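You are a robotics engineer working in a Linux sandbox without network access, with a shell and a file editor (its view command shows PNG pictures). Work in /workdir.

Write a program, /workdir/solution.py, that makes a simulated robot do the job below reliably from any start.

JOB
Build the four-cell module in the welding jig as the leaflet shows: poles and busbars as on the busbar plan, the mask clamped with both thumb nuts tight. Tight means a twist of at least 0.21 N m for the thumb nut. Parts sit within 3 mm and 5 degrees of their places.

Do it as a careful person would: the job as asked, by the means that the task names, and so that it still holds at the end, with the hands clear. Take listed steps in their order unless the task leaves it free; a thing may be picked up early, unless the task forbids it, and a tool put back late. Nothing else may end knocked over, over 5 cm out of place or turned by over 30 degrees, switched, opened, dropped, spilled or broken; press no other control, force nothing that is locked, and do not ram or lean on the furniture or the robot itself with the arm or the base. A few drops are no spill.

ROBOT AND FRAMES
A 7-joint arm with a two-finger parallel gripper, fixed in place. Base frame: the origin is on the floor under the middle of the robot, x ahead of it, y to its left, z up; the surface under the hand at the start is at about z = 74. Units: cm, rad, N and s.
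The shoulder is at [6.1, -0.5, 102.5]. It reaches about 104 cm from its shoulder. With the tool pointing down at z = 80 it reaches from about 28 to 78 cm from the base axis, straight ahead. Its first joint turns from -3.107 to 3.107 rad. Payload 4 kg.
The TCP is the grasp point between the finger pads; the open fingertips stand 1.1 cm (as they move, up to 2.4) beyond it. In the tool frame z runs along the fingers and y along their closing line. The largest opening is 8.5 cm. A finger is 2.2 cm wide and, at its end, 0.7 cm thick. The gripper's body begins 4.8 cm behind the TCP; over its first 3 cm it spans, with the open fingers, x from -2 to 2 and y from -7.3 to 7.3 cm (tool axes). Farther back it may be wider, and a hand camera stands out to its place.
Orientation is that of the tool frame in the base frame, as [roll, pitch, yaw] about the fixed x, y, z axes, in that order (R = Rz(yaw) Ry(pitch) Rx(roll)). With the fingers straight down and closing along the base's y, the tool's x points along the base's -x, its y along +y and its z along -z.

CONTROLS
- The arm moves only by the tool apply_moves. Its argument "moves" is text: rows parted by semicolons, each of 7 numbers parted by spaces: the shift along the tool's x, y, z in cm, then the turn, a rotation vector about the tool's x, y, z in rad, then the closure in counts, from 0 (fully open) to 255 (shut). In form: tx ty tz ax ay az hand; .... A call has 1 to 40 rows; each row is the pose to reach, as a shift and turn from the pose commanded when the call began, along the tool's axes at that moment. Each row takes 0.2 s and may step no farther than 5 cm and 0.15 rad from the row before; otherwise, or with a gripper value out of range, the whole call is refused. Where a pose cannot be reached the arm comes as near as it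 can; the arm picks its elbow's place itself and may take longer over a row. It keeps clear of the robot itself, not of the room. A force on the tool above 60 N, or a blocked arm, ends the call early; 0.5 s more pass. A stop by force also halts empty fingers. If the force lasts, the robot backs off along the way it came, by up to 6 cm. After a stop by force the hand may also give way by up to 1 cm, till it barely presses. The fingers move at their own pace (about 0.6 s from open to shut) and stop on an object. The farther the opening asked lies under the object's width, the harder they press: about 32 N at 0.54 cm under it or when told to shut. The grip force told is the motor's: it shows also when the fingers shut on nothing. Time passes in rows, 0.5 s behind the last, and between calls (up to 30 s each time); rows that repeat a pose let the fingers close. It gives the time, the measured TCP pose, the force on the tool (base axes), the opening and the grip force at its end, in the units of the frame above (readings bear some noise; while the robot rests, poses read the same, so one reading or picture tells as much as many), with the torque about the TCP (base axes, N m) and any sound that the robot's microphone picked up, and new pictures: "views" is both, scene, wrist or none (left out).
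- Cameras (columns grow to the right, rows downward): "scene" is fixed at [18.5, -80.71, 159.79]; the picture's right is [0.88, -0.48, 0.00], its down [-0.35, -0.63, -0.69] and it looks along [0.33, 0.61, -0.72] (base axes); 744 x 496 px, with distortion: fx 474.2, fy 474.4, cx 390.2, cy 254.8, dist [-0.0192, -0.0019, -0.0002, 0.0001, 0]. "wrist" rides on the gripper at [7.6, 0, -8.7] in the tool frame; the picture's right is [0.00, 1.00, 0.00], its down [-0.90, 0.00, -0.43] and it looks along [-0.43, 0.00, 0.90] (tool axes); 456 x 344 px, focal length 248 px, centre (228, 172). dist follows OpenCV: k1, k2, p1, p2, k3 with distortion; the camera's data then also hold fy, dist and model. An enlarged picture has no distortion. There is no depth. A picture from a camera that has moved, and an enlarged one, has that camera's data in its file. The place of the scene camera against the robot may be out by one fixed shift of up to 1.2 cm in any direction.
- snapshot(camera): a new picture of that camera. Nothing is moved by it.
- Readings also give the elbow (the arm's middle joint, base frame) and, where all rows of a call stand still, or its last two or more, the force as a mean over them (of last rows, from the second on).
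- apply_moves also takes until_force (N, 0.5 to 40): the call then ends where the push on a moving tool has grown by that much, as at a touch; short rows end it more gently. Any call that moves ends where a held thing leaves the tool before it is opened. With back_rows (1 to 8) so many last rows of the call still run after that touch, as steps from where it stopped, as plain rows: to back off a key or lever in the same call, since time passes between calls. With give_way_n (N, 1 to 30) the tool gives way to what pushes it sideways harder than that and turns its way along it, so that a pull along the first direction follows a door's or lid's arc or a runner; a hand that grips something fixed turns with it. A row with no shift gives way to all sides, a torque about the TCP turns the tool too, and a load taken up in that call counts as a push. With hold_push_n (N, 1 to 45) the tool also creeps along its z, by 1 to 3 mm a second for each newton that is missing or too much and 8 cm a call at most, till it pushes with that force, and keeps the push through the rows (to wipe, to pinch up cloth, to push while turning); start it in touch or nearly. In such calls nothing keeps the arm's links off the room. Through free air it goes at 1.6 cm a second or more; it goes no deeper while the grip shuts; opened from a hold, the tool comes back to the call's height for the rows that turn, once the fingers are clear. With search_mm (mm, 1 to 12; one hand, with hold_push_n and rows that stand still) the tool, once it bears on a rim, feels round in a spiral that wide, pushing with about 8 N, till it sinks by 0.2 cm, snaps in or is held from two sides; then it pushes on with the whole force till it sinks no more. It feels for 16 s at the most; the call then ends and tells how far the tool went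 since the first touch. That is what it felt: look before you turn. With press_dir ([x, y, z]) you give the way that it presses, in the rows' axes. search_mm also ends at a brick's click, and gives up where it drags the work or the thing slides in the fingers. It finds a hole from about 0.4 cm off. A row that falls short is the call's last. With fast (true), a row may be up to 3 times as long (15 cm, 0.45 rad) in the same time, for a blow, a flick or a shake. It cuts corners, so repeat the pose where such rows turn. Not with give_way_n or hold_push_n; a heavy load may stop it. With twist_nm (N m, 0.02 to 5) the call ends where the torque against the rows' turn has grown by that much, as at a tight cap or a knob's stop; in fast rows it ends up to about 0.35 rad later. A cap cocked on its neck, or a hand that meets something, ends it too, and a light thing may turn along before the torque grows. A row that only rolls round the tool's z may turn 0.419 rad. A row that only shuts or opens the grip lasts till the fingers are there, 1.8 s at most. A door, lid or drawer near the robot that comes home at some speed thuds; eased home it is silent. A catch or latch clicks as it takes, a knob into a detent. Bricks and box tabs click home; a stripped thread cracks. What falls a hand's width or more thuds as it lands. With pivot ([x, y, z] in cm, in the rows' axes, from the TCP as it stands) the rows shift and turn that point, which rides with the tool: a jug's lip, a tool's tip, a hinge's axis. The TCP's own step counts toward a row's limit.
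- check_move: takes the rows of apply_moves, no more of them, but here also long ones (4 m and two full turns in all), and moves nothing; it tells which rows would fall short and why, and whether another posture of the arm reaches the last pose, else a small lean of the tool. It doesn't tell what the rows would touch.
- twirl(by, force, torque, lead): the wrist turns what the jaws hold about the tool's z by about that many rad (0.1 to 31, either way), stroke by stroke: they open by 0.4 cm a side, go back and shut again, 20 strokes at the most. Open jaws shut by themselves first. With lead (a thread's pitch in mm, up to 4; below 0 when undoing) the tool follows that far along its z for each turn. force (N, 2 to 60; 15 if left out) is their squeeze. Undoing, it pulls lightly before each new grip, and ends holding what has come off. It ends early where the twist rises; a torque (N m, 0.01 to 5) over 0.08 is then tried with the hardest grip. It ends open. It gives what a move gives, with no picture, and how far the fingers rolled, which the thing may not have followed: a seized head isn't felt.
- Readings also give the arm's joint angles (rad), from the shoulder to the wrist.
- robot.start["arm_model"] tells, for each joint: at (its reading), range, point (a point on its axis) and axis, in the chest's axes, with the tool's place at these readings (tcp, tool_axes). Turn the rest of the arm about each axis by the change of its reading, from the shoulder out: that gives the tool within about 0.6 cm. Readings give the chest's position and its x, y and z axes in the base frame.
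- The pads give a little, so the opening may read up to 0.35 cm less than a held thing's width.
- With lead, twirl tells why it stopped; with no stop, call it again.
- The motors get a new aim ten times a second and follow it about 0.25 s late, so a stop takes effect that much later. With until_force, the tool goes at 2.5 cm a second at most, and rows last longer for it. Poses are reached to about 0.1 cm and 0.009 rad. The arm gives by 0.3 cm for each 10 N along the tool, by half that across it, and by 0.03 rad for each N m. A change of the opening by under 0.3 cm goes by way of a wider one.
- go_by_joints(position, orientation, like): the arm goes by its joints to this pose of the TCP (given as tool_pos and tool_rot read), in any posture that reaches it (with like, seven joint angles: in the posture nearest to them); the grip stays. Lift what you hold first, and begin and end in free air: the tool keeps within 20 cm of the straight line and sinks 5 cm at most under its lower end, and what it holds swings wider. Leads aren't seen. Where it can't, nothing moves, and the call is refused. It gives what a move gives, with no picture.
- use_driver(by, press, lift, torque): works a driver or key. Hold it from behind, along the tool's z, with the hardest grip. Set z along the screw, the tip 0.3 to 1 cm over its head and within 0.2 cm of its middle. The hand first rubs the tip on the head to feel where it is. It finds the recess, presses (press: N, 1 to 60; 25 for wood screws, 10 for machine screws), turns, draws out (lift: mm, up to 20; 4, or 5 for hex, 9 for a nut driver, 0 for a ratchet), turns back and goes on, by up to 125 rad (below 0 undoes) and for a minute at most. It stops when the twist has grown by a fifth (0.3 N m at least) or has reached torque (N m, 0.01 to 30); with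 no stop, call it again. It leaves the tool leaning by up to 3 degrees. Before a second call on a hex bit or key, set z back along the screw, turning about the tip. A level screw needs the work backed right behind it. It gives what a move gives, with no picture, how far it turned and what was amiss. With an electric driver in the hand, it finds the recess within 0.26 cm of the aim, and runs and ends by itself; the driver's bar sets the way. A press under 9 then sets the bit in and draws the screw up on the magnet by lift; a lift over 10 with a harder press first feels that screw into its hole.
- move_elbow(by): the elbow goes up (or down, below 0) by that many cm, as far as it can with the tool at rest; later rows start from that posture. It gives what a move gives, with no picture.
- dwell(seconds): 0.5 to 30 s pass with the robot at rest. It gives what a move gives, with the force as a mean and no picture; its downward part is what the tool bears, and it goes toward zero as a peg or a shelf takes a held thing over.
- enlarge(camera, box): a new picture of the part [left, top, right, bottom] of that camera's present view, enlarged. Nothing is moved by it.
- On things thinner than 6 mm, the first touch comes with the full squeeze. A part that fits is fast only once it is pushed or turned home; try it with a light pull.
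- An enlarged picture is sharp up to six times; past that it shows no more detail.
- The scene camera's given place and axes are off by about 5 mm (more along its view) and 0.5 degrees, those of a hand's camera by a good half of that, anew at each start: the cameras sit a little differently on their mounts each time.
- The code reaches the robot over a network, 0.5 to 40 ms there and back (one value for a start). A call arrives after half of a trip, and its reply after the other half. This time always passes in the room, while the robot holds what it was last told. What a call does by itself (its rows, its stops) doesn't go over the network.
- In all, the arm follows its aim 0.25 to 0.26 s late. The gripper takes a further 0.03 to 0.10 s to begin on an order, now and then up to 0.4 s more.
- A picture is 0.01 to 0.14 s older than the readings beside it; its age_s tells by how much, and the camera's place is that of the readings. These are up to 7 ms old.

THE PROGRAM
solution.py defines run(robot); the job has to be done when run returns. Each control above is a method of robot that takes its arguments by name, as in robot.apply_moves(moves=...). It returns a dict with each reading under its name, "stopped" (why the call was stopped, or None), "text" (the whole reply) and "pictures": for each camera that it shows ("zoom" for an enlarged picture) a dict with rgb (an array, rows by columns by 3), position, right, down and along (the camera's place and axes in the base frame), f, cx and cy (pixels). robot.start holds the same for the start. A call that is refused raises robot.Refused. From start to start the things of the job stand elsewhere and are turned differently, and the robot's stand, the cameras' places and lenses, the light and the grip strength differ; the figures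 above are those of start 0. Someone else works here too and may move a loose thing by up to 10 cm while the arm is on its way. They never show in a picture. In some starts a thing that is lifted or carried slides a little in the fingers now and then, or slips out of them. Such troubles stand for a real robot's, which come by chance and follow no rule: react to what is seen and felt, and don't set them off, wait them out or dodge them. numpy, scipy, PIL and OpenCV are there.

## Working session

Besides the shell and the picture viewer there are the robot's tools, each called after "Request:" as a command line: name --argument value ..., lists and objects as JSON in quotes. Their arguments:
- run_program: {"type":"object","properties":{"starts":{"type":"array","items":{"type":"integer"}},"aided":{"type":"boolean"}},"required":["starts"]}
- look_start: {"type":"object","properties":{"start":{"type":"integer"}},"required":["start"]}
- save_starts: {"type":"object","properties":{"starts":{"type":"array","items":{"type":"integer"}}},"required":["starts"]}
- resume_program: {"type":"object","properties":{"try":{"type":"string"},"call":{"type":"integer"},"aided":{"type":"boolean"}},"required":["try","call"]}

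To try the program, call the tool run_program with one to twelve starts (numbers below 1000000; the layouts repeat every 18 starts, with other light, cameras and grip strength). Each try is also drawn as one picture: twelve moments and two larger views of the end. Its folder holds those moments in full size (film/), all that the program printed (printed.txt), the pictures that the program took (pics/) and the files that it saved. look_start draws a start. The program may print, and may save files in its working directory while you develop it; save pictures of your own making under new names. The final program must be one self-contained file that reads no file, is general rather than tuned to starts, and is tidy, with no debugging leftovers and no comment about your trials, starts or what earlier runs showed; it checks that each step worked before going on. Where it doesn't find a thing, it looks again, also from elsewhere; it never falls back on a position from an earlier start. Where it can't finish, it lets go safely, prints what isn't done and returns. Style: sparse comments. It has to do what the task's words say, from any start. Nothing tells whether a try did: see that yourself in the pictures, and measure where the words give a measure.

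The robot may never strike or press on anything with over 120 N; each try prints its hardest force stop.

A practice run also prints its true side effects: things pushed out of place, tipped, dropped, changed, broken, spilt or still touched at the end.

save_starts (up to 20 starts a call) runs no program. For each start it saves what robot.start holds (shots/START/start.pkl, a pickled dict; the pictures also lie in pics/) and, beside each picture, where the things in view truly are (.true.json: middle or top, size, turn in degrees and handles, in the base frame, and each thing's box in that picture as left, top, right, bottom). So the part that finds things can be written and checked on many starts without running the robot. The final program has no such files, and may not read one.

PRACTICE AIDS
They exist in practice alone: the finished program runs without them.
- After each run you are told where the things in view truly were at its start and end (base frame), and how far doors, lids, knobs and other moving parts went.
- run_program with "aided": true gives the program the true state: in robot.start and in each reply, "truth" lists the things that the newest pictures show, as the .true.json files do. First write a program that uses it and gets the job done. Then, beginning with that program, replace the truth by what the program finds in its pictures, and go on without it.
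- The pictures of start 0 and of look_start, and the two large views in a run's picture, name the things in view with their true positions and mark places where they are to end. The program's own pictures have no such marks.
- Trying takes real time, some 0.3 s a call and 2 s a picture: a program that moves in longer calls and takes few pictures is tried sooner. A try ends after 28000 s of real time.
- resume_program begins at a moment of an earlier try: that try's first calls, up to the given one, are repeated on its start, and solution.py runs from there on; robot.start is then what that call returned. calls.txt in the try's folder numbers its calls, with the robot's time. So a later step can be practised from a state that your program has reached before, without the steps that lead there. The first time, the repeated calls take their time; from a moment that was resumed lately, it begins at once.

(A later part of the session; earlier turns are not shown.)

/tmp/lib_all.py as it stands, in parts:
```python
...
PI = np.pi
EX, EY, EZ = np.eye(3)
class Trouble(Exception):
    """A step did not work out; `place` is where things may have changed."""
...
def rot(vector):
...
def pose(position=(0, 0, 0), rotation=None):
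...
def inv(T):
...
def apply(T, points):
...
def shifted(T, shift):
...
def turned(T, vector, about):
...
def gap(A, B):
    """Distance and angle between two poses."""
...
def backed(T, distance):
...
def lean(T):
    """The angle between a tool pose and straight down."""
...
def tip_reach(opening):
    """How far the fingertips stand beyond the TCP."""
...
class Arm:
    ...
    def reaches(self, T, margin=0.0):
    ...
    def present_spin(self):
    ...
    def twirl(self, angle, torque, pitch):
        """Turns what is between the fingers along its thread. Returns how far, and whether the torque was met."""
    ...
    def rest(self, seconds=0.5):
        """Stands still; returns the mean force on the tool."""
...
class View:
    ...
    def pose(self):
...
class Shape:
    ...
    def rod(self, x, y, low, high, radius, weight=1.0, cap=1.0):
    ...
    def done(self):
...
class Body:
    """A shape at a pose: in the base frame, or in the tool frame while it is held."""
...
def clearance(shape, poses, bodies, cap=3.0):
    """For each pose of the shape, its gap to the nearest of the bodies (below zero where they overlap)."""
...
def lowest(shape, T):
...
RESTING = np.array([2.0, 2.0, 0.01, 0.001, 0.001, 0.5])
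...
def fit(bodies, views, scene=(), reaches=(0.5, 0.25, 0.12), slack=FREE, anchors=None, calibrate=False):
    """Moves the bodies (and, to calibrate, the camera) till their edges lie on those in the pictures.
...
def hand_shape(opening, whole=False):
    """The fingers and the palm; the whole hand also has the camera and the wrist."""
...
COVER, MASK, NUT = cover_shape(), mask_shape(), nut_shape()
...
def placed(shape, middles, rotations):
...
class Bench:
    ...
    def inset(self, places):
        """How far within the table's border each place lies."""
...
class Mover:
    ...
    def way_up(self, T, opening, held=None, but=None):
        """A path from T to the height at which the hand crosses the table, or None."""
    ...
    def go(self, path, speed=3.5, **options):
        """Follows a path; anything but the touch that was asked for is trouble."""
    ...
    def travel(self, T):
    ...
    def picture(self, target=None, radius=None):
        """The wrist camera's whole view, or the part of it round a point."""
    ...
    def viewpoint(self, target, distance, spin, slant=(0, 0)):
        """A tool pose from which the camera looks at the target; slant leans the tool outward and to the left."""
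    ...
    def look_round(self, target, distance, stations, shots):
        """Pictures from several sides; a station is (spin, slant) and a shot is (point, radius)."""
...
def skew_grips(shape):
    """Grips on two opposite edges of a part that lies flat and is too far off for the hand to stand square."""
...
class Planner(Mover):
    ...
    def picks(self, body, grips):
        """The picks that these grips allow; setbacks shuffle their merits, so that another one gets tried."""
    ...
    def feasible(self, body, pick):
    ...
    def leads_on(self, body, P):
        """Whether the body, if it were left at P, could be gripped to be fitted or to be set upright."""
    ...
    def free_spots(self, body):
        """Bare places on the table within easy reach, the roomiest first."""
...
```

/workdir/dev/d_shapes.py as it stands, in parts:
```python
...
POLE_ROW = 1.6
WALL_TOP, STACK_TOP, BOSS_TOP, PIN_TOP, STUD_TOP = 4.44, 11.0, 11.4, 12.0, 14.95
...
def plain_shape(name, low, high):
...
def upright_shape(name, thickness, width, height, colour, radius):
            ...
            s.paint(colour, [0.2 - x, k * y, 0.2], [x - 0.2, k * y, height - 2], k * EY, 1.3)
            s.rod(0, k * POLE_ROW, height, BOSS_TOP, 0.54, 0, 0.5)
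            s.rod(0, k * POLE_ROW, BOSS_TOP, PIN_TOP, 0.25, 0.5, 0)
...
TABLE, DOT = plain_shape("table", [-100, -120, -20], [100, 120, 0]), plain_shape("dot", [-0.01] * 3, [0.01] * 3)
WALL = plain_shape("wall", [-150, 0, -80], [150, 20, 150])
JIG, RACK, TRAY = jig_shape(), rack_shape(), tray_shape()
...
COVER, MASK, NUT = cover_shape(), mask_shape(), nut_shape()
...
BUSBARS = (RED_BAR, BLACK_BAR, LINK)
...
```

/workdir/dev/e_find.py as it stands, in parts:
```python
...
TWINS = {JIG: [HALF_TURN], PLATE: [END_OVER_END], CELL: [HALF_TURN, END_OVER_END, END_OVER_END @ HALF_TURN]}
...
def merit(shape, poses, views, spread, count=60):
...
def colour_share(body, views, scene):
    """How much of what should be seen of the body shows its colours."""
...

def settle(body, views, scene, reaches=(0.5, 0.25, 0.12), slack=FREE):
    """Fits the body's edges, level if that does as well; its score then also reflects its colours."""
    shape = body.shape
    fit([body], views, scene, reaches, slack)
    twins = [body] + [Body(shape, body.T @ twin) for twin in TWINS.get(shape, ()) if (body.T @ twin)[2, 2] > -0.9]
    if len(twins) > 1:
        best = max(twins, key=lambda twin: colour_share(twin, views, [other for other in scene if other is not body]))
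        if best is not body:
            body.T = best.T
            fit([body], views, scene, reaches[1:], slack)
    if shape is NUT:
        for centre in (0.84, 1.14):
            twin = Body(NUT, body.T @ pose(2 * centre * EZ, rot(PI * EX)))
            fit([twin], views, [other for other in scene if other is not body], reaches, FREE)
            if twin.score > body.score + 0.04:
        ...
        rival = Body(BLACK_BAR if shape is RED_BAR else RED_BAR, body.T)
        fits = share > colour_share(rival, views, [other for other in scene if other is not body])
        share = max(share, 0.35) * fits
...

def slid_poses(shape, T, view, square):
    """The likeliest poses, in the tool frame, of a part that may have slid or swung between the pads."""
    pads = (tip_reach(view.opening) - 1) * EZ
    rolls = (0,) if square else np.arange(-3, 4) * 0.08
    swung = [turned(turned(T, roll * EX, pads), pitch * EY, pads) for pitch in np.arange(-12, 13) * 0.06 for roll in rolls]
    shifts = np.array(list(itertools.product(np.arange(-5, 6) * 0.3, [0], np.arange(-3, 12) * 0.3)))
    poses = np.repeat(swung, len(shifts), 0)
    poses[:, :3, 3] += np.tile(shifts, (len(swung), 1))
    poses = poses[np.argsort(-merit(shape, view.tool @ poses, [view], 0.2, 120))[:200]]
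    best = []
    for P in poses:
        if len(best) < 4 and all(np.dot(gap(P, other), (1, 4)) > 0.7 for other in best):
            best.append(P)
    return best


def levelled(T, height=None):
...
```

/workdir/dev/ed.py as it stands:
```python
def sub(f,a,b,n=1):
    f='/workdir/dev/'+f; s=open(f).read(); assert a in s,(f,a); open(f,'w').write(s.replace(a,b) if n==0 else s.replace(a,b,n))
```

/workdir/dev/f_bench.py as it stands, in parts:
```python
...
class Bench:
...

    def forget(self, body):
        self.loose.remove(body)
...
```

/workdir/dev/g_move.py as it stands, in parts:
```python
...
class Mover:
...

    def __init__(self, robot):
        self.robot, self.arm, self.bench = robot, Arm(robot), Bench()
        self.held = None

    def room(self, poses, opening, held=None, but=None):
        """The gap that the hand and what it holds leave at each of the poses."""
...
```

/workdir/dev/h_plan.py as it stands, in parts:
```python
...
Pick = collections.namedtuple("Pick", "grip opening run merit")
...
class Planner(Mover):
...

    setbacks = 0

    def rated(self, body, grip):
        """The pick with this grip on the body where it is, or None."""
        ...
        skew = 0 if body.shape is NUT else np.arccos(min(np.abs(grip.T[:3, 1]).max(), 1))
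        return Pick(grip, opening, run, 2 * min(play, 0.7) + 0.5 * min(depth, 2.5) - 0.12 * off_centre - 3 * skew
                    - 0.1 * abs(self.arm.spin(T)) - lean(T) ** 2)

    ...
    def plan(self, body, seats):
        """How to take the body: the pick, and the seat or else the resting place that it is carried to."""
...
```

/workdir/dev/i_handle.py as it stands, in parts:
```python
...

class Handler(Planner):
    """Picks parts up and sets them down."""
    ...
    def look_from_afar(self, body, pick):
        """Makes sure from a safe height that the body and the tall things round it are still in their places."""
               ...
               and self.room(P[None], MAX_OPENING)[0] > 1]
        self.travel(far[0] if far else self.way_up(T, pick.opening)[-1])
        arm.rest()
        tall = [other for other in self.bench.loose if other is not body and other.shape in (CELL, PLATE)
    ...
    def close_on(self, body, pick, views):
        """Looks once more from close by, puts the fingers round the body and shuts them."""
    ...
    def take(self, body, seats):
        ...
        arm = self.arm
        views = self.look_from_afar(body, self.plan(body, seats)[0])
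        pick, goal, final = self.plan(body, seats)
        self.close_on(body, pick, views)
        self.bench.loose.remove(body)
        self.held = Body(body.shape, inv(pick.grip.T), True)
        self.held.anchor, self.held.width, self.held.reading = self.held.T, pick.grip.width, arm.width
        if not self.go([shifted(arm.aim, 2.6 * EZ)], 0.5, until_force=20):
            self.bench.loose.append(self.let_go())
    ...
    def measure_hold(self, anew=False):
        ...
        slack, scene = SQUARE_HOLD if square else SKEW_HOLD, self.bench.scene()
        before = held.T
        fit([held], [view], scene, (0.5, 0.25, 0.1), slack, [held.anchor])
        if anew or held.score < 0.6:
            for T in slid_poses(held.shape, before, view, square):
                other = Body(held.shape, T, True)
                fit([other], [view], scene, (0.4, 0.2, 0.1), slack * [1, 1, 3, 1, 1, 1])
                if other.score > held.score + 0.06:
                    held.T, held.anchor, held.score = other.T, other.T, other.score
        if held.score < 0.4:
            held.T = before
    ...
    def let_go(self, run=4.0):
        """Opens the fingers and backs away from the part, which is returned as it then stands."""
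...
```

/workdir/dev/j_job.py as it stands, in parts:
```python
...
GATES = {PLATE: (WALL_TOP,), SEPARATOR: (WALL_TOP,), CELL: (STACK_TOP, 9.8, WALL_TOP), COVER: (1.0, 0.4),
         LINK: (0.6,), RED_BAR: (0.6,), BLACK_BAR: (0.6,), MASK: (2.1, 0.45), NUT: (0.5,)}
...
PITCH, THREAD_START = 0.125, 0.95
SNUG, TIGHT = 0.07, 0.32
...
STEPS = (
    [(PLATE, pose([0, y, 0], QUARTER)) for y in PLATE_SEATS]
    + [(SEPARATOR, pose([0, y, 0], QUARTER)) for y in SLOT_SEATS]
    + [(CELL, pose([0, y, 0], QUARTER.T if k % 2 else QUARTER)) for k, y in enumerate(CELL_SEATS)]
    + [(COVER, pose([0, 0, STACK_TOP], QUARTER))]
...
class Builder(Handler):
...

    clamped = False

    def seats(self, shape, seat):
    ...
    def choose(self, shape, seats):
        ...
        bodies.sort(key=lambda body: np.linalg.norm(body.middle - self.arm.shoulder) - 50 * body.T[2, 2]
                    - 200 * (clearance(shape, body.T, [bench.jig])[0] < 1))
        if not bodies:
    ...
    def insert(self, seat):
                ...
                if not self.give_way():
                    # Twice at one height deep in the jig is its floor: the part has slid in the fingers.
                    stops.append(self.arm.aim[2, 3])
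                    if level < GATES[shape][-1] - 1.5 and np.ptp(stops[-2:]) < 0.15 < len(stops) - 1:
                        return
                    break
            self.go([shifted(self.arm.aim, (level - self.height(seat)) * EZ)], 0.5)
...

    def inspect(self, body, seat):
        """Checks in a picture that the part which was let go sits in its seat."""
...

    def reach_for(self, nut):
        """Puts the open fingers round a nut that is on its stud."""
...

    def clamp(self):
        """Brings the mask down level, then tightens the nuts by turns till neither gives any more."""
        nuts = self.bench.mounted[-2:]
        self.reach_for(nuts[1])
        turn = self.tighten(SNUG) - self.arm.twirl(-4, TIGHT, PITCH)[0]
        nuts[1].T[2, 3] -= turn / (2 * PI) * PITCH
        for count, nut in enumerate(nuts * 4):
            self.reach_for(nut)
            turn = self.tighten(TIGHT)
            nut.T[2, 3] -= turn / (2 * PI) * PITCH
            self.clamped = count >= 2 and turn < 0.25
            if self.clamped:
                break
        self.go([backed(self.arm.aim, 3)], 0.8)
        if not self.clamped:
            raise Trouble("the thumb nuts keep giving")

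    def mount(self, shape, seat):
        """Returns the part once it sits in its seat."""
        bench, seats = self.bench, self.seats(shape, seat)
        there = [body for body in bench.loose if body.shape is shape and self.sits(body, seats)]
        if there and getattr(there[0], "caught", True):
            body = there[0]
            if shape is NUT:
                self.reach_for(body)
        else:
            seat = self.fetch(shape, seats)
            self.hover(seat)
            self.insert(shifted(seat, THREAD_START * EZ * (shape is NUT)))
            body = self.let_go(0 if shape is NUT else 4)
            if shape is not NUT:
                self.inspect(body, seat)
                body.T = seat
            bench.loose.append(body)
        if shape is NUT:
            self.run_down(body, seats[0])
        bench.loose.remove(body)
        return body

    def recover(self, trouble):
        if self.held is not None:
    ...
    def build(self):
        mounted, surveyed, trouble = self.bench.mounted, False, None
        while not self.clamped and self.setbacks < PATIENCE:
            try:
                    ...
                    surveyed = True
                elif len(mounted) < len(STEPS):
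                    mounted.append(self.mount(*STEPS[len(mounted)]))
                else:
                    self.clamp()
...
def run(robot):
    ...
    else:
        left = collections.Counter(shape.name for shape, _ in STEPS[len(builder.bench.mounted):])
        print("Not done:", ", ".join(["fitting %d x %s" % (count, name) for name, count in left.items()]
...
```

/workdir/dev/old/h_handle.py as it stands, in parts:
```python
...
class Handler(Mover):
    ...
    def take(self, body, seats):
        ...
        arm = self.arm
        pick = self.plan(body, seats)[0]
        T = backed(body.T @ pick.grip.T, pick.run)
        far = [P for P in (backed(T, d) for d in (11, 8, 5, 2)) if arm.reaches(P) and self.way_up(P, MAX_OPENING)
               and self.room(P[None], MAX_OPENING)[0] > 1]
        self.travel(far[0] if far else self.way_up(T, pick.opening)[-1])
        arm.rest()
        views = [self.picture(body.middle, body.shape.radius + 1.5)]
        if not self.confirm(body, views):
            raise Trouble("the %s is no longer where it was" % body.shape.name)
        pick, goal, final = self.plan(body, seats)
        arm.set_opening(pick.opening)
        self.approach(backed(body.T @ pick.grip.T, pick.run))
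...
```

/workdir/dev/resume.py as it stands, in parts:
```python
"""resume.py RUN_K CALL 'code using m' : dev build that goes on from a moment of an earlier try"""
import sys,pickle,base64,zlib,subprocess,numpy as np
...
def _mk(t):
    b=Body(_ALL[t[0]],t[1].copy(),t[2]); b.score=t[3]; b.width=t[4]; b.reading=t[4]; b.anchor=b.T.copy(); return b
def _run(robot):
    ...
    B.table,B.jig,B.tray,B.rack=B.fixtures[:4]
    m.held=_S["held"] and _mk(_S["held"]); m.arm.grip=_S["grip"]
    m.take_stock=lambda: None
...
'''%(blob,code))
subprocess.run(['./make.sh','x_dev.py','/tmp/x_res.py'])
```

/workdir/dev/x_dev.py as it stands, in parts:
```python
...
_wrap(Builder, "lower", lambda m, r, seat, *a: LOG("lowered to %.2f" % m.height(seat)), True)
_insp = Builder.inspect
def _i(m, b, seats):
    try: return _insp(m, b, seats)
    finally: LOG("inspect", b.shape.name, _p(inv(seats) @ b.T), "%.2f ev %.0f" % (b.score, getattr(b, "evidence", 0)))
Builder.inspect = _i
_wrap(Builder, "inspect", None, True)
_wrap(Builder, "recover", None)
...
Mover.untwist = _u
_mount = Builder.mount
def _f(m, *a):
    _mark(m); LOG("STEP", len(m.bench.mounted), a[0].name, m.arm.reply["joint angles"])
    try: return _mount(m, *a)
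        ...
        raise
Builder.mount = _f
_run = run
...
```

View /tmp/a.png

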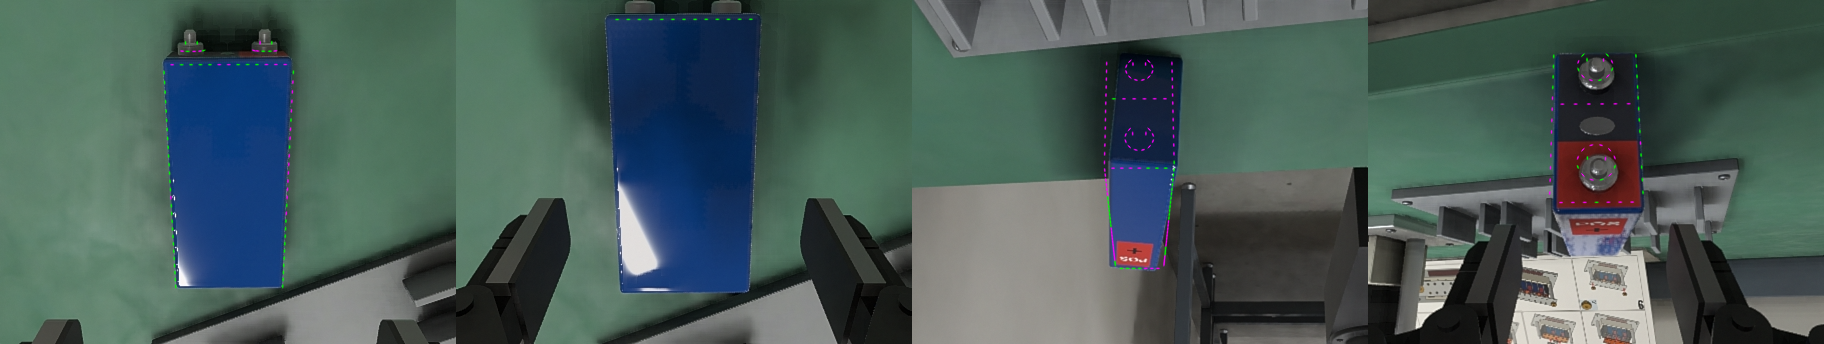

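```bash
cd /workdir/dev; export OMP_NUM_THREADS=1; cat > /tmp/e1.py <<'E'
import sys; sys.path.insert(0,'/workdir/dev')
from ed import sub
# twins
sub('e_find.py','''    shape = body.shape
    fit([body], views, scene, reaches, slack)
    twins = [body] + [Body(shape, body.T @ twin) for twin in TWINS.get(shape, ()) if (body.T @ twin)[2, 2] > -0.9]
    if len(twins) > 1:
        best = max(twins, key=lambda twin: colour_share(twin, views, [other for other in scene if other is not body]))
        if best is not body:
            body.T = best.T
            fit([body], views, scene, reaches[1:], slack)
''','''    shape, scene = body.shape, [other for other in scene if other is not body]
    fit([body], views, scene, reaches, slack)
    twins = [Body(shape, body.T @ twin) for twin in TWINS.get(shape, ()) if (body.T @ twin)[2, 2] > -0.9]
    for twin in twins:
        fit([twin], views, scene, reaches[-1:], slack)
    if twins:
        best = max([body] + twins, key=lambda twin: colour_share(twin, views, scene)
                   + (twin.score - 0.4) * min(twin.evidence / (body.evidence + 3), 1.2))
        if best is not body:
            body.T = best.T
            fit([body], views, scene, reaches[1:], slack)
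''')
s=open('e_find.py').read()
s=s.replace("views, [other for other in scene if other is not body], ","views, scene, ").replace("colour_share(rival, views, [other for other in scene if other is not body])","colour_share(rival, views, scene)")
s=s.replace("fit([level], views, scene, reaches[1:],\n            (RESTING","fit([level], views, scene, reaches[1:],\n            (RESTING")
open('e_find.py','w').write(s)
sub('d_shapes.py',"s.rod(0, k * POLE_ROW, height, BOSS_TOP, 0.54, 0, 0.5)","s.rod(0, k * POLE_ROW, height, BOSS_TOP, 0.54, 0.5, 0.5)")
# hold
sub('e_find.py','''    pads = (tip_reach(view.opening) - 1) * EZ
    rolls = (0,) if square else np.arange(-3, 4) * 0.08
    swung = [turned(turned(T, roll * EX, pads), pitch * EY, pads) for pitch in np.arange(-12, 13) * 0.06 for roll in rolls]
    shifts = np.array(list(itertools.product(np.arange(-5, 6) * 0.3, [0], np.arange(-3, 12) * 0.3)))
    poses = np.repeat(swung, len(shifts), 0)
    poses[:, :3, 3] += np.tile(shifts, (len(swung), 1))
    poses = poses[np.argsort(-merit(shape, view.tool @ poses, [view], 0.2, 120))[:200]]
    best = []
    for P in poses:
        if len(best) < 4 and all(np.dot(gap(P, other), (1, 4)) > 0.7 for other in best):
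            best.append(P)
    return best
''','''    pads = (tip_reach(view.opening) - 1) * EZ
    rolls = (0,) if square else np.arange(-3, 4) * 0.08
    swung = [turned(turned(T, roll * EX, pads), pitch * EY, pads) for pitch in np.arange(-12, 13) * 0.06 for roll in rolls]
    shifts = np.array(list(itertools.product(np.arange(-7, 8) * 0.3, [0], np.arange(-3, 12) * 0.3)))
    poses = np.repeat(swung, len(shifts), 0)
    poses[:, :3, 3] += np.tile(shifts, (len(swung), 1))
    poses = poses[between_pads(shape, poses, view.opening)]
    poses = poses[np.argsort(-merit(shape, view.tool @ poses, [view], 0.2, 120))]
    best = list(poses[np.abs(poses[:, :3, :3] - T[:3, :3]).max((1, 2)) < 0.01][:1])
    for P in poses[:200]:
        if len(best) < 5 and all(np.dot(gap(P, other), (1, 4)) > 0.7 for other in best):
            best.append(P)
    return best
''')
sub('e_find.py','''def slid_poses(''','''def between_pads(shape, poses, opening):
    """For each pose in the tool frame, whether the pads could hold the part there."""
    return clearance(shape, poses, [Body(PADS, pose(tip_reach(opening) * EZ))]) < -0.1


def slid_poses(''')
sub('d_shapes.py','''WALL = plain_shape("wall", [-150, 0, -80], [150, 20, 150])''','''WALL, PADS = plain_shape("wall", [-150, 0, -80], [150, 20, 150]), plain_shape("pads", [-1.1, -5, -3.8], [1.1, 5, 0])''')
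sub('i_handle.py','''        before = held.T
        fit([held], [view], scene, (0.5, 0.25, 0.1), slack, [held.anchor])
        if anew or held.score < 0.6:
            for T in slid_poses(held.shape, before, view, square):
                other = Body(held.shape, T, True)
                fit([other], [view], scene, (0.4, 0.2, 0.1), slack * [1, 1, 3, 1, 1, 1])
                if other.score > held.score + 0.06:
                    held.T, held.anchor, held.score = other.T, other.T, other.score
''','''
        def worth(body):
            return (body.score - np.dot(gap(body.T, held.gripped), (0.01, 0.3))
                    - 0.2 * (not between_pads(body.shape, body.T, arm.width)[0]))

        before = held.T
        fit([held], [view], scene, (0.5, 0.25, 0.1), slack, [held.anchor])
        if anew or worth(held) < 0.62:
            for T in slid_poses(held.shape, held.gripped, view, square):
                other = Body(held.shape, T, True)
                fit([other], [view], scene, (0.4, 0.2, 0.1), slack * [1, 1, 3, 1, 1, 1])
                if worth(other) > worth(held) + 0.05:
                    held.T, held.anchor, held.score = other.T, other.T, other.score
''')
sub('i_handle.py','''        views = self.look_from_afar(body, self.plan(body, seats)[0])
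        pick, goal, final = self.plan(body, seats)
        self.close_on(body, pick, views)
        self.bench.loose.remove(body)
        self.held = Body(body.shape, inv(pick.grip.T), True)
        self.held.anchor, self.held.width, self.held.reading = self.held.T, pick.grip.width, arm.width
''','''        pick = self.plan(body, seats)[0]
        try:
            views = self.look_from_afar(body, pick)
            pick, goal, final = self.plan(body, seats)
            self.close_on(body, pick, views)
        except Trouble:
            self.failed.append(body.T @ pick.grip.T)
            raise
        self.bench.loose.remove(body)
        self.held = Held(body.shape, pick.grip, arm.width)
''')
sub('i_handle.py','''class Handler(Planner):''','''class Held(Body):
    """A part in the fingers, with the pose in which it was gripped and the opening that was read then."""

    def __init__(self, shape, grip, reading):
        super().__init__(shape, inv(grip.T), True)
        self.gripped = self.anchor = self.T
        self.width, self.reading = grip.width, reading


class Handler(Planner):''')
sub('i_handle.py','''        self.travel(far[0] if far else self.way_up(T, pick.opening)[-1])
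''','''        if not far:
            far = [self.viewpoint(body.middle, 26, np.clip(arm.spin(T), -2.3, 2.3)), self.way_up(T, pick.opening)[-1]]
        self.travel(next(P for P in far if P is not None))
''')
sub('h_plan.py','''    setbacks = 0

''','''    def __init__(self, robot):
        super().__init__(robot)
        self.setbacks, self.failed = 0, []

''')
sub('h_plan.py','''        return Pick(grip, opening, run, 2 * min(play, 0.7) + 0.5 * min(depth, 2.5) - 0.12 * off_centre - 3 * skew
                    - 0.1 * abs(self.arm.spin(T)) - lean(T) ** 2)''','''        failures = sum(np.dot(gap(T, other), (1, 5)) < 3 for other in self.failed)
        return Pick(grip, opening, run, 2 * min(play, 0.7) + 0.5 * min(depth, 2.5) - 0.12 * off_centre - 3 * skew
                    - 0.1 * abs(self.arm.spin(T)) - lean(T) ** 2 - 0.6 * failures)''')
# job
sub('j_job.py','''clearance(shape, body.T, [bench.jig])[0] < 1))''','''clearance(shape, body.T, [bench.jig] + bench.mounted)[0] < 1))''')
sub('j_job.py','''                    # Twice at one height deep in the jig is its floor: the part has slid in the fingers.
                    stops.append(self.arm.aim[2, 3])
                    if level < GATES[shape][-1] - 1.5 and np.ptp(stops[-2:]) < 0.15 < len(stops) - 1:
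                        return
''','''                    # Twice at one height past the last narrow place is the seat: the part has slid in the fingers.
                    stops.append(self.arm.aim[2, 3])
                    past = level < GATES[shape][-1] - 1.5 or shape in BUSBARS and level < 0.85
                    if past and np.ptp(stops[-2:]) < 0.15 < len(stops) - 1:
                        return
''')
s=open('j_job.py').read()
a=s.index('    def inspect(self'); b=s.index('    def reach_for(self')
s=s[:a]+'''    def best_fit(self, body, views, favour):
        """The body as the views show it, at its seat or near it; a pose that counts as seated is favoured so much."""
        scene = self.bench.scene(body)
        tries = [Body(body.shape, T) for T in [body.seat] + [shifted(body.T, rise * EZ) for rise in (0, 0.35, 0.7)]]
        fit(tries[:1], views, scene, (0.25, 0.15, 0.1), np.array([0.1, 0.1, 0.02, 0.01, 0.01, 0.02]))
        for other in tries[1:]:
            fit([other], views, scene, (0.4, 0.2, 0.1), np.array([0.3, 0.3, 0.3, 0.1, 0.1, 0.1]))
        return max(tries, key=lambda other: other.score + favour * self.sits(other, [body.seat]))

    def inspect(self, body):
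        """Checks from two sides that the body sits in its seat, and that others of its kind are still in theirs."""
        bench, arm, shape = self.bench, self.arm, body.shape
        top = apply(body.seat, (shape.high[2] - 1) * EZ)
        arm.rest()
        near = np.linalg.norm(arm.aim[:3, 3] - top) < 9 and lean(arm.aim) < 1
        views = [self.picture(top, min(shape.radius, 9) + 0.6)] if near else []
        middle, spin = np.r_[bench.jig.T[:2, 3], top[2]], np.clip(arm.present_spin(), -2.2, 2.2)
        stations = [(spin - np.copysign(1.5, spin), (0, 0)), (spin, (0, 0))][:2 - len(views)]
        views += self.look_round(middle, 23, stations, [(middle, 9.5)])
        seen = self.best_fit(body, views, 0.08)
        if seen.score < max(0.52 - 0.06 * self.setbacks, 0.3):
            raise Trouble("the %s is not seen in its seat" % shape.name, top)
        if not self.sits(seen, [body.seat]):
            body.T = seen.T
            raise Trouble("the %s is not down in its seat" % shape.name, top if self.setbacks else None)
        kin = [other for other in bench.mounted if other.shape is shape or {other.shape, shape} <= set(BUSBARS)]
        bench.mount(body)
        for other in kin:
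            seen = self.best_fit(other, views, 0.15)
            if seen.evidence > 10 and (seen.score < 0.35 or not self.sits(seen, [other.seat])):
                bench.mounted.remove(other)
                bench.loose.append(other)
                raise Trouble("a fitted %s has left its seat" % other.shape.name, other.middle)

'''+s[b:]
a=s.index('    def clamp(self'); b=s.index('    def recover(self')
s=s[:a]+'''    def clamp(self):
        """Brings the mask down level, then tightens the nuts by turns till neither gives any more."""
        nuts = self.bench.mounted[-2:]
        if not self.setbacks:
            self.reach_for(nuts[1])
            turn = self.tighten(SNUG) - self.arm.twirl(-4, TIGHT, PITCH)[0]
            nuts[1].T[2, 3] -= turn / (2 * PI) * PITCH
        turns = []
        for nut in nuts * 4:
            self.reach_for(nut)
            turns.append(self.tighten(TIGHT))
            nut.T[2, 3] -= min(turns[-1], 12) / (2 * PI) * PITCH * (len(turns) < 3)
            self.clamped = len(turns) > 2 and max(turns[-2:]) < 1.0
            if self.clamped:
                break
        self.go([backed(self.arm.aim, 3)], 0.8)
        if not self.clamped:
            raise Trouble("the thumb nuts keep giving")

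    def pending(self):
        """The numbers of the steps that are still to be done."""
        return sorted(set(range(len(STEPS))) - {body.step for body in self.bench.mounted})

    def do_step(self, step):
        bench, (shape, seat) = self.bench, STEPS[step]
        seats = self.seats(shape, seat)
        there = [body for body in bench.loose if body.shape is shape and self.sits(body, seats)]
        if there and getattr(there[0], "caught", True):
            body = there[0]
            seat = min(seats, key=lambda seat: gap(seat, body.T)[1])
            if shape is NUT:
                self.reach_for(body)
        else:
            seat = self.fetch(shape, seats)
            self.hover(seat)
            self.insert(shifted(seat, THREAD_START * EZ * (shape is NUT)))
            body = self.let_go(0 if shape is NUT else 4)
            bench.loose.append(body)
        body.step, body.seat = step, seat
        if shape is NUT:
            self.run_down(body, seat)
            bench.mount(body)
        else:
            self.inspect(body)

'''+s[b:]
open('j_job.py','w').write(s)
sub('j_job.py','''        mounted, surveyed, trouble = self.bench.mounted, False, None
''','''        surveyed, trouble = False, None
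''')
sub('j_job.py','''                elif len(mounted) < len(STEPS):
                    mounted.append(self.mount(*STEPS[len(mounted)]))
''','''                elif self.pending():
                    self.do_step(self.pending()[0])
''')
sub('j_job.py','''collections.Counter(shape.name for shape, _ in STEPS[len(builder.bench.mounted):])''','''collections.Counter(STEPS[step][0].name for step in builder.pending())''')
sub('f_bench.py','''    def forget(self, body):''','''    def mount(self, body):
        self.loose.remove(body)
        self.mounted.append(body)
        if body.shape is not NUT:
            body.T = body.seat

    def forget(self, body):''')
E
python /tmp/e1.py; grep -n "scene if other is not body" e_find.py; grep -h "twirl" ../runs/020_start{57,61,71}/trace.txt | tail -42 | sed 's/  */ /g' | cut -c1-230 | sed -E "s/'force': 15, //; s/F \[[^]]*\]//; s/, 'lead': -?1.25//" | cut -c1-170
```

```text
197:        weight *= in_sight(points, view, [other for other in scene if other is not body])
206:    shape, scene = body.shape, [other for other in scene if other is not body]
1114.3 #543 twirl {'by': 15.7, 'torque': 0.07} [ 56.06 -16.75 91.85]  w 3.9 mean force: [-0.07, 0.04, -0.07] | fingers rolled: 15.708 | strokes: 6
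1177.6 #546 twirl {'by': 13.520054794674653, 'torque': 0.07} [ 56.02 -16.77 91.58]  w 4.01 mean force: [0.24, -0.16, -0.02] | fingers rolled: 13.526 | strokes: 6
1233.6 #549 twirl {'by': 15.7, 'torque': 0.07} [ 56. -16.81 91.36]  w 3.94 mean force: [0.12, -0.01, -0.09] | fingers rolled: 9.617 | strokes: 5 | stopped: the twist at t
1246.8 #550 twirl {'by': -4.0, 'torque': 0.32} [ 56.05 -16.73 91.39]  w 4.12 mean force: [-0.28, 0.23, -0.08] | fingers rolled: -3.997 | strokes: 2
1308.1 #555 twirl {'by': 15.7, 'torque': 0.32} [55.98 4.84 91.39]  w 4.23 mean force: [0.12, -0.19, 0.03] | fingers rolled: 10.001 | strokes: 6 | stopped: the twist at th
1330.5 #560 twirl {'by': 15.7, 'torque': 0.32} [ 56.01 -16.81 91.41]  w 3.99 mean force: [0.11, 0.01, -0.16] | fingers rolled: 1.222 | strokes: 3 | stopped: the twist at 
1350.5 #565 twirl {'by': 15.7, 'torque': 0.32} [55.92 4.85 91.36]  w 4.24 mean force: [-0.16, -0.08, -0.28] | fingers rolled: 0.384 | strokes: 2 | stopped: the twist at t
1416.0 #570 twirl {'by': 15.7, 'torque': 0.32} [ 55.99 -16.72 91.43]  w 4.01 mean force: [0.07, 0.07, -0.2] | fingers rolled: 6.632 | strokes: 8 | stopped: the twist at t
1435.5 #575 twirl {'by': 15.7, 'torque': 0.32} [55.93 4.82 91.37]  w 4.2 mean force: [-0.06, 0.03, -0.01] | fingers rolled: 0.384 | strokes: 2 | stopped: the twist at the
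1453.9 #580 twirl {'by': 15.7, 'torque': 0.32} [ 55.89 -16.7 91.31]  w 4.01 mean force: [-0.01, -0.03, -0.16] | fingers rolled: 0.035 | strokes: 2 | stopped: the twist at
1090.6 #650 twirl {'by': 15.7, 'torque': 0.07} [46.01 -5.23 91.89]  w 4.2 mean force: [0.06, -0.08, -0.05] | fingers rolled: 11.694 | strokes: 5
1156.8 #653 twirl {'by': 15.7, 'torque': 0.07} [45.88 -5.15 91.69]  w 3.87 mean force: [-0.2, -0.34, 0.15] | fingers rolled: 12.566 | strokes: 5
1202.8 #656 twirl {'by': 8.297836057905629, 'torque': 0.07} [46. -5.21 91.51]  w 3.87 mean force: [0.08, -0.06, -0.39] | fingers rolled: 8.29 | strokes: 4
1335.4 #701 twirl {'by': 15.7, 'torque': 0.07} [ 46.11 -26.86 92.09]  w 3.91 mean force: [-0.3, 0.11, 0.01] | fingers rolled: 14.504 | strokes: 5
1398.3 #704 twirl {'by': 15.7, 'torque': 0.07} [ 46.03 -26.75 91.96]  w 4.01 mean force: [-0.08, -0.27, -0.09] | fingers rolled: 12.392 | strokes: 5
1458.6 #707 twirl {'by': 9.711604236862872, 'torque': 0.07} [ 46.04 -26.73 91.83]  w 3.94 mean force: [-0.19, -0.08, -0.17] | fingers rolled: 9.704 | strokes: 5
1480.4 #712 twirl {'by': 15.7, 'torque': 0.07} [ 46.02 -26.79 91.36]  w 3.94 mean force: [-0.02, 0.01, 0.12] | fingers rolled: 1.763 | strokes: 3 | stopped: the twist at 
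1493.0 #713 twirl {'by': -4.0, 'torque': 0.32} [ 46.02 -26.79 91.45]  w 4.11 mean force: [0.04, 0.12, -0.21] | fingers rolled: -3.997 | strokes: 2
1545.4 #718 twirl {'by': 15.7, 'torque': 0.32} [46.01 -5.14 91.37]  w 4.19 mean force: [-0.07, 0.13, 0.07] | fingers rolled: 8.116 | strokes: 5 | stopped: the twist at th
1569.8 #723 twirl {'by': 15.7, 'torque': 0.32} [ 46.01 -26.76 91.43]  w 4.21 mean force: [-0.12, 0.16, 0.11] | fingers rolled: 1.937 | strokes: 3 | stopped: the twist at 
1591.9 #728 twirl {'by': 15.7, 'torque': 0.32} [45.98 -5.14 91.58]  w 4.2 mean force: [-0.07, -0.1, 0.13] | fingers rolled: 1.222 | strokes: 3 | stopped: the twist at the
1611.2 #733 twirl {'by': 15.7, 'torque': 0.32} [ 46.06 -26.85 91.42]  w 4.19 mean force: [-0.32, 0.09, -0.05] | fingers rolled: 0.297 | strokes: 2 | stopped: the twist at
1631.2 #738 twirl {'by': 15.7, 'torque': 0.32} [46.07 -5.23 91.33]  w 4.2 mean force: [-0.13, -0.03, -0.23] | fingers rolled: 0.384 | strokes: 2 | stopped: the twist at t
1651.0 #743 twirl {'by': 15.7, 'torque': 0.32} [ 46.04 -26.85 91.43]  w 4.21 mean force: [-0.05, -0.06, -0.42] | fingers rolled: 0.367 | strokes: 2 | stopped: the twist a
1670.5 #748 twirl {'by': 15.7, 'torque': 0.32} [46.16 -5.26 91.3 ]  w 4.19 mean force: [-0.17, -0.09, -0.07] | fingers rolled: 0.489 | strokes: 2 | stopped: the twist at 
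1690.1 #753 twirl {'by': 15.7, 'torque': 0.32} [ 45.98 -26.73 91.43]  w 4.23 mean force: [0.02, 0.32, 0.15] | fingers rolled: 0.384 | strokes: 2 | stopped: the twist at t
1705.4 #757 twirl {'by': 15.7, 'torque': 0.07} [ 46. -26.8 91.48]  w 3.88 mean force: [-0.09, -0.03, 0.08] | fingers rolled: 0.0 | strokes: 2 | stopped: the twist at the 
1717.2 #758 twirl {'by': -4.0, 'torque': 0.32} [ 46.01 -26.81 91.45]  w 3.88 mean force: [0.16, -0.13, -0.11] | fingers rolled: -0.017 | strokes: 2 | stopped: the twist a
1738.0 #763 twirl {'by': 15.7, 'torque': 0.32} [46. -5.15 91.54]  w 4.19 mean force: [0.06, 0.01, -0.07] | fingers rolled: 1.222 | strokes: 3 | stopped: the twist at the 
1757.4 #768 twirl {'by': 15.7, 'torque': 0.32} [ 46.04 -26.85 91.43]  w 4.18 mean force: [-0.16, -0.12, -0.09] | fingers rolled: 0.367 | strokes: 2 | stopped: the twist a
1776.8 #773 twirl {'by': 15.7, 'torque': 0.32} [45.95 -5.15 91.36]  w 4.2 mean force: [-0.03, 0.16, -0.06] | fingers rolled: 0.367 | strokes: 2 | stopped: the twist at th
1796.3 #778 twirl {'by': 15.7, 'torque': 0.32} [ 46.12 -27. 91.46]  w 4.19 mean force: [0.04, -0.1, 0.06] | fingers rolled: 0.384 | strokes: 2 | stopped: the twist at the
1816.8 #783 twirl {'by': 15.7, 'torque': 0.32} [45.97 -5.2 91.32]  w 4.07 mean force: [0.07, -0.01, 0.01] | fingers rolled: 0.663 | strokes: 2 | stopped: the twist at the
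1835.8 #788 twirl {'by': 15.7, 'torque': 0.32} [ 45.99 -26.77 91.42]  w 4.21 mean force: [0.02, 0.05, 0.08] | fingers rolled: 0.506 | strokes: 2 | stopped: the twist at t
1856.7 #793 twirl {'by': 15.7, 'torque': 0.32} [46.08 -5.19 91.33]  w 4.06 mean force: [0.06, -0.07, -0.18] | fingers rolled: 0.768 | strokes: 2 | stopped: the twist at t
1877.7 #798 twirl {'by': 15.7, 'torque': 0.32} [ 45.92 -26.77 91.35]  w 4.08 mean force: [-0.02, -0.19, 0.14] | fingers rolled: 0.785 | strokes: 2 | stopped: the twist at
1892.9 #802 twirl {'by': 15.7, 'torque': 0.07} [ 46.12 -26.85 91.38]  w 3.86 mean force: [0.02, 0.02, -0.07] | fingers rolled: 0.0 | strokes: 2 | stopped: the twist at th
1904.1 #803 twirl {'by': -4.0, 'torque': 0.32} [ 46.14 -26.85 91.38]  w 3.86 mean force: [0.11, 0.2, 0.08] | fingers rolled: -0.017 | strokes: 2 | stopped: the twist at t
1925.2 #808 twirl {'by': 15.7, 'torque': 0.32} [45.99 -5.2 91.28]  w 4.1 mean force: [0.01, -0.2, -0.05] | fingers rolled: 1.222 | strokes: 3 | stopped: the twist at the 
1945.6 #813 twirl {'by': 15.7, 'torque': 0.32} [ 45.96 -26.78 91.39]  w 4.17 mean force: [0.05, 0.22, 0.32] | fingers rolled: 0.768 | strokes: 2 | stopped: the twist at t
1966.6 #818 twirl {'by': 15.7, 'torque': 0.32} [45.98 -5.25 91.32]  w 4.11 mean force: [-0.01, -0.11, 0.03] | fingers rolled: 1.222 | strokes: 3 | stopped: the twist at t
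1984.8 #823 twirl {'by': 15.7, 'torque': 0.32} [ 45.91 -26.74 91.38]  w 4.11 mean force: [-0.24, -0.08, -0.01] | fingers rolled: 0.0 | strokes: 2 | stopped: the twist at 
```

```bash
cd /workdir/dev; export OMP_NUM_THREADS=1; cat > /tmp/e2.py <<'E'
import sys; sys.path.insert(0,'/workdir/dev')
from ed import sub
sub('j_job.py','''        if not self.setbacks:
            self.reach_for(nuts[1])
            turn = self.tighten(SNUG) - self.arm.twirl(-4, TIGHT, PITCH)[0]
            nuts[1].T[2, 3] -= turn / (2 * PI) * PITCH
        turns = []
        for nut in nuts * 4:
            self.reach_for(nut)
            turns.append(self.tighten(TIGHT))
            nut.T[2, 3] -= min(turns[-1], 12) / (2 * PI) * PITCH * (len(turns) < 3)
            self.clamped = len(turns) > 2 and max(turns[-2:]) < 1.0
''','''        if not self.mask_down:
            self.reach_for(nuts[1])
            self.tighten(SNUG)
            self.arm.twirl(-4, TIGHT, PITCH)
            self.mask_down = True
        turns = []
        for nut in nuts * 4:
            nut.T[2, 3] = nut.seat[2, 3] + 0.1 * (len(turns) < 2)
            self.reach_for(nut)
            turns.append(self.tighten(TIGHT))
            self.clamped = len(turns) > 2 and max(turns[-2:]) < 1.5
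''')
sub('j_job.py','''    clamped = False
''','''    mask_down = clamped = False
''')
# dev tracing
sub('x_dev.py','''_insp = Builder.inspect
def _i(m, b, seats):
    try: return _insp(m, b, seats)
    finally: LOG("inspect", b.shape.name, _p(inv(seats) @ b.T), "%.2f ev %.0f" % (b.score, getattr(b, "evidence", 0)))
Builder.inspect = _i
''','''_wrap(Builder, "best_fit", lambda m, b, body, views, favour: LOG("inspect" if favour < 0.1 else "recheck", b.shape.name, _p(inv(body.seat) @ b.T), "%.2f ev %.0f views %d" % (b.score, b.evidence, len(views))), True)
''')
sub('x_dev.py','''_mount = Builder.mount
def _f(m, *a):
    _mark(m); LOG("STEP", len(m.bench.mounted), a[0].name, m.arm.reply["joint angles"])''','''_mount = Builder.do_step
def _f(m, *a):
    _mark(m); LOG("STEP", a[0], STEPS[a[0]][0].name, m.arm.reply["joint angles"])''')
sub('x_dev.py','Builder.mount = _f','Builder.do_step = _f')
sub('resume.py','''    m.held=_S["held"] and _mk(_S["held"]); m.arm.grip=_S["grip"]''','''    for b in B.mounted:
        b.step=min((k for k in range(len(STEPS)) if STEPS[k][0] is b.shape),key=lambda k:gap(B.jig.T@STEPS[k][1],b.T)[0]); b.seat=b.T.copy() if b.shape is not NUT else B.jig.T@STEPS[b.step][1]
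    m.held=_S["held"] and _mk(_S["held"]); m.arm.grip=_S["grip"]''')
sub('resume.py','b.anchor=b.T.copy();','b.gripped=b.anchor=b.T.copy();')
E
python /tmp/e2.py; cat > /tmp/t4.py <<'E'
import sys,time; sys.path.insert(0,'/workdir/dev')
from tools import *
m=mk('020_start55',587); B=m.bench
b=[b for b in B.loose if b.shape is MASK][0]
for gs in (fitting_grips,turning_grips,skew_grips):
    t=time.time(); ps=m.picks(b,gs(MASK)); print(gs.__name__,len(gs(MASK)),len(ps),[m.feasible(b,p) for p in ps][:20],time.time()-t)
print([s.round(0) for s in m.free_spots(b)])
for p in ps: print(P_(p.grip.T),p.grip.width,lean(p.grip.T),lean(b.T@p.grip.T),lowest(hand_shape(p.grip.width,True),p.grip.T))
show([topmap(B,sc=6)],1)
E
python /tmp/t4.py
```

```text
fitting_grips 50 0 [] 0.018076181411743164
turning_grips 1400 0 [] 0.384629487991333
skew_grips 2240 12 [True, True, True, True, True, True, True, True, True, True, True, True] 2.220845937728882
[array([ 46., -20.,  74.]), array([ 46., -12.,  74.]), array([46., -2., 74.]), array([74., -2., 74.]), array([ 70., -18.,  74.]), array([46., 40., 74.]), array([56., 40., 74.])]
[0.79 0.37 2.92] r[  -4.3 -155.8   21.2] 5.364401702389109 0.4784887361036688 0.46318680015602565 -0.19764071183072351
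[0.79 0.37 2.92] r[161.5  -4.4 -32.7] 5.364401702389109 0.4784887361036688 0.46318680015602565 -0.19764071183072351
[6.89 0.26 2.53] r[  -4.3 -155.8   21.2] 5.364401702389109 0.4784887361036688 0.46318680015602565 -0.5831490703770799
[6.89 0.26 2.53] r[161.5  -4.4 -32.7] 5.364401702389109 0.4784887361036688 0.46318680015602565 -0.5831490703770799
[6.89 0.37 2.92] r[  -4.3 -155.8   21.2] 5.364401702389109 0.4784887361036688 0.46318680015602565 -0.19764071183072351
[6.89 0.37 2.92] r[161.5  -4.4 -32.7] 5.364401702389109 0.4784887361036688 0.46318680015602565 -0.19764071183072351
[6.5  0.34 2.83] r[  -2.3 -167.1   22.7] 5.364401702389109 0.33454548004314 0.2775854708663959 -0.19722053100007209
[6.5  0.34 2.83] r[163.8  -2.2 -16.4] 5.364401702389109 0.33454548004314 0.2775854708663959 -0.19722053100007209
[7.26 0.4  2.72] r[  -7.6 -143.8   24.7] 5.2909674491375585 0.6791785130573553 0.672336580801765 -0.5693686916195835
[7.26 0.4  2.72] r[154.   -8.2 -47.6] 5.2909674491375585 0.6791785130573553 0.672336580801765 -0.5693686916195835
[6.9  0.4  2.73] r[  -5.4 -155.1   26.6] 5.2909674491375585 0.5189618474178893 0.4864066697532455 -0.5692034063859757
[6.9  0.4  2.73] r[157.6  -5.5 -31.9] 5.2909674491375585 0.5189618474178893 0.4864066697532455 -0.5692034063859757
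```

View /tmp/a.png

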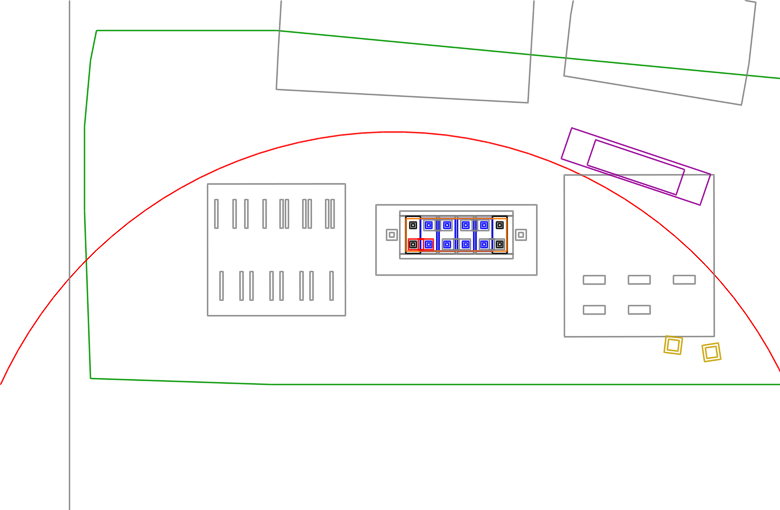

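```bash
cd /workdir/dev; export OMP_NUM_THREADS=1; cat > /tmp/t4.py <<'E'
import sys,time; sys.path.insert(0,'/workdir/dev')
from tools import *
m=mk('020_start55',587); B=m.bench
b=[b for b in B.loose if b.shape is MASK][0]
ps=m.picks(b,skew_grips(MASK)); spots=m.free_spots(b)
others=[o for o in B.scene(b) if o is not B.table]
corners = np.array(list(itertools.product(*zip(MASK.low, MASK.high))))
for p in (ps[0],ps[1],ps[6],ps[7]):
  for spot in spots[:3]:
    for yaw in (PI/2,3*PI/2):
        P=placed(MASK,spot[None],rot(yaw*EZ))[0]; P[2,3]=spot[2]; T=P@p.grip.T
        poses=np.array([backed(T,d) for d in (0,1.5,3,5)])
        print(spot,round(yaw,1),m.arm.reaches(T,2),'%.1f'%m.arm.spin(T),'inset %.1f'%B.inset(apply(P,corners)[:,:2]).min(),'cl %.1f %.1f'%(clearance(MASK,P,others)[0],clearance(hand_shape(6.9,True),poses,others).min()),bool(m.way_up(shifted(T,.4*EZ),p.grip.width,Body(MASK,inv(p.grip.T)),b)),m.leads_on(b,P))
try: print(m.plan(b,m.seats(*STEPS[15])))
except Trouble as e: print(e)
E
python /tmp/t4.py
```

```text
[ 46.5   -20.5    73.948] 1.6 False 3.0 inset 7.8 cl -0.5 3.0 True True
[ 46.5   -20.5    73.948] 4.7 True 2.2 inset 7.8 cl -0.5 1.3 True True
[ 46.5   -11.5    73.948] 1.6 False 3.0 inset 7.8 cl 3.0 3.0 True True
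[ 46.5   -11.5    73.948] 4.7 True 2.1 inset 7.8 cl 3.0 0.8 True True
[46.5   -2.5   73.948] 1.6 False 3.1 inset 7.8 cl 0.5 3.0 True True
[46.5   -2.5   73.948] 4.7 True 2.1 inset 7.8 cl 0.5 1.1 True True
[ 46.5   -20.5    73.948] 1.6 False -0.1 inset 7.8 cl -0.5 3.0 True True
[ 46.5   -20.5    73.948] 4.7 True -0.9 inset 7.8 cl -0.5 1.3 True True
[ 46.5   -11.5    73.948] 1.6 False -0.2 inset 7.8 cl 3.0 3.0 True True
[ 46.5   -11.5    73.948] 4.7 True -1.0 inset 7.8 cl 3.0 0.8 True True
[46.5   -2.5   73.948] 1.6 False -0.1 inset 7.8 cl 0.5 3.0 True True
[46.5   -2.5   73.948] 4.7 True -1.1 inset 7.8 cl 0.5 1.1 True True
[ 46.5   -20.5    73.948] 1.6 False 3.1 inset 7.8 cl -0.5 3.0 True True
[ 46.5   -20.5    73.948] 4.7 True 2.1 inset 7.8 cl -0.5 1.0 True True
[ 46.5   -11.5    73.948] 1.6 False 3.0 inset 7.8 cl 3.0 3.0 True True
[ 46.5   -11.5    73.948] 4.7 True 2.0 inset 7.8 cl 3.0 0.8 True True
[46.5   -2.5   73.948] 1.6 False -3.1 inset 7.8 cl 0.5 2.9 True True
[46.5   -2.5   73.948] 4.7 True 1.9 inset 7.8 cl 0.5 1.0 True True
[ 46.5   -20.5    73.948] 1.6 False -0.1 inset 7.8 cl -0.5 3.0 True True
[ 46.5   -20.5    73.948] 4.7 True -1.0 inset 7.8 cl -0.5 1.0 True True
[ 46.5   -11.5    73.948] 1.6 False -0.1 inset 7.8 cl 3.0 3.0 True True
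[ 46.5   -11.5    73.948] 4.7 True -1.1 inset 7.8 cl 3.0 0.8 True True
[46.5   -2.5   73.948] 1.6 False 0.0 inset 7.8 cl 0.5 2.9 True True
[46.5   -2.5   73.948] 4.7 True -1.2 inset 7.8 cl 0.5 1.0 True True
the mask cannot be gripped where it is
```

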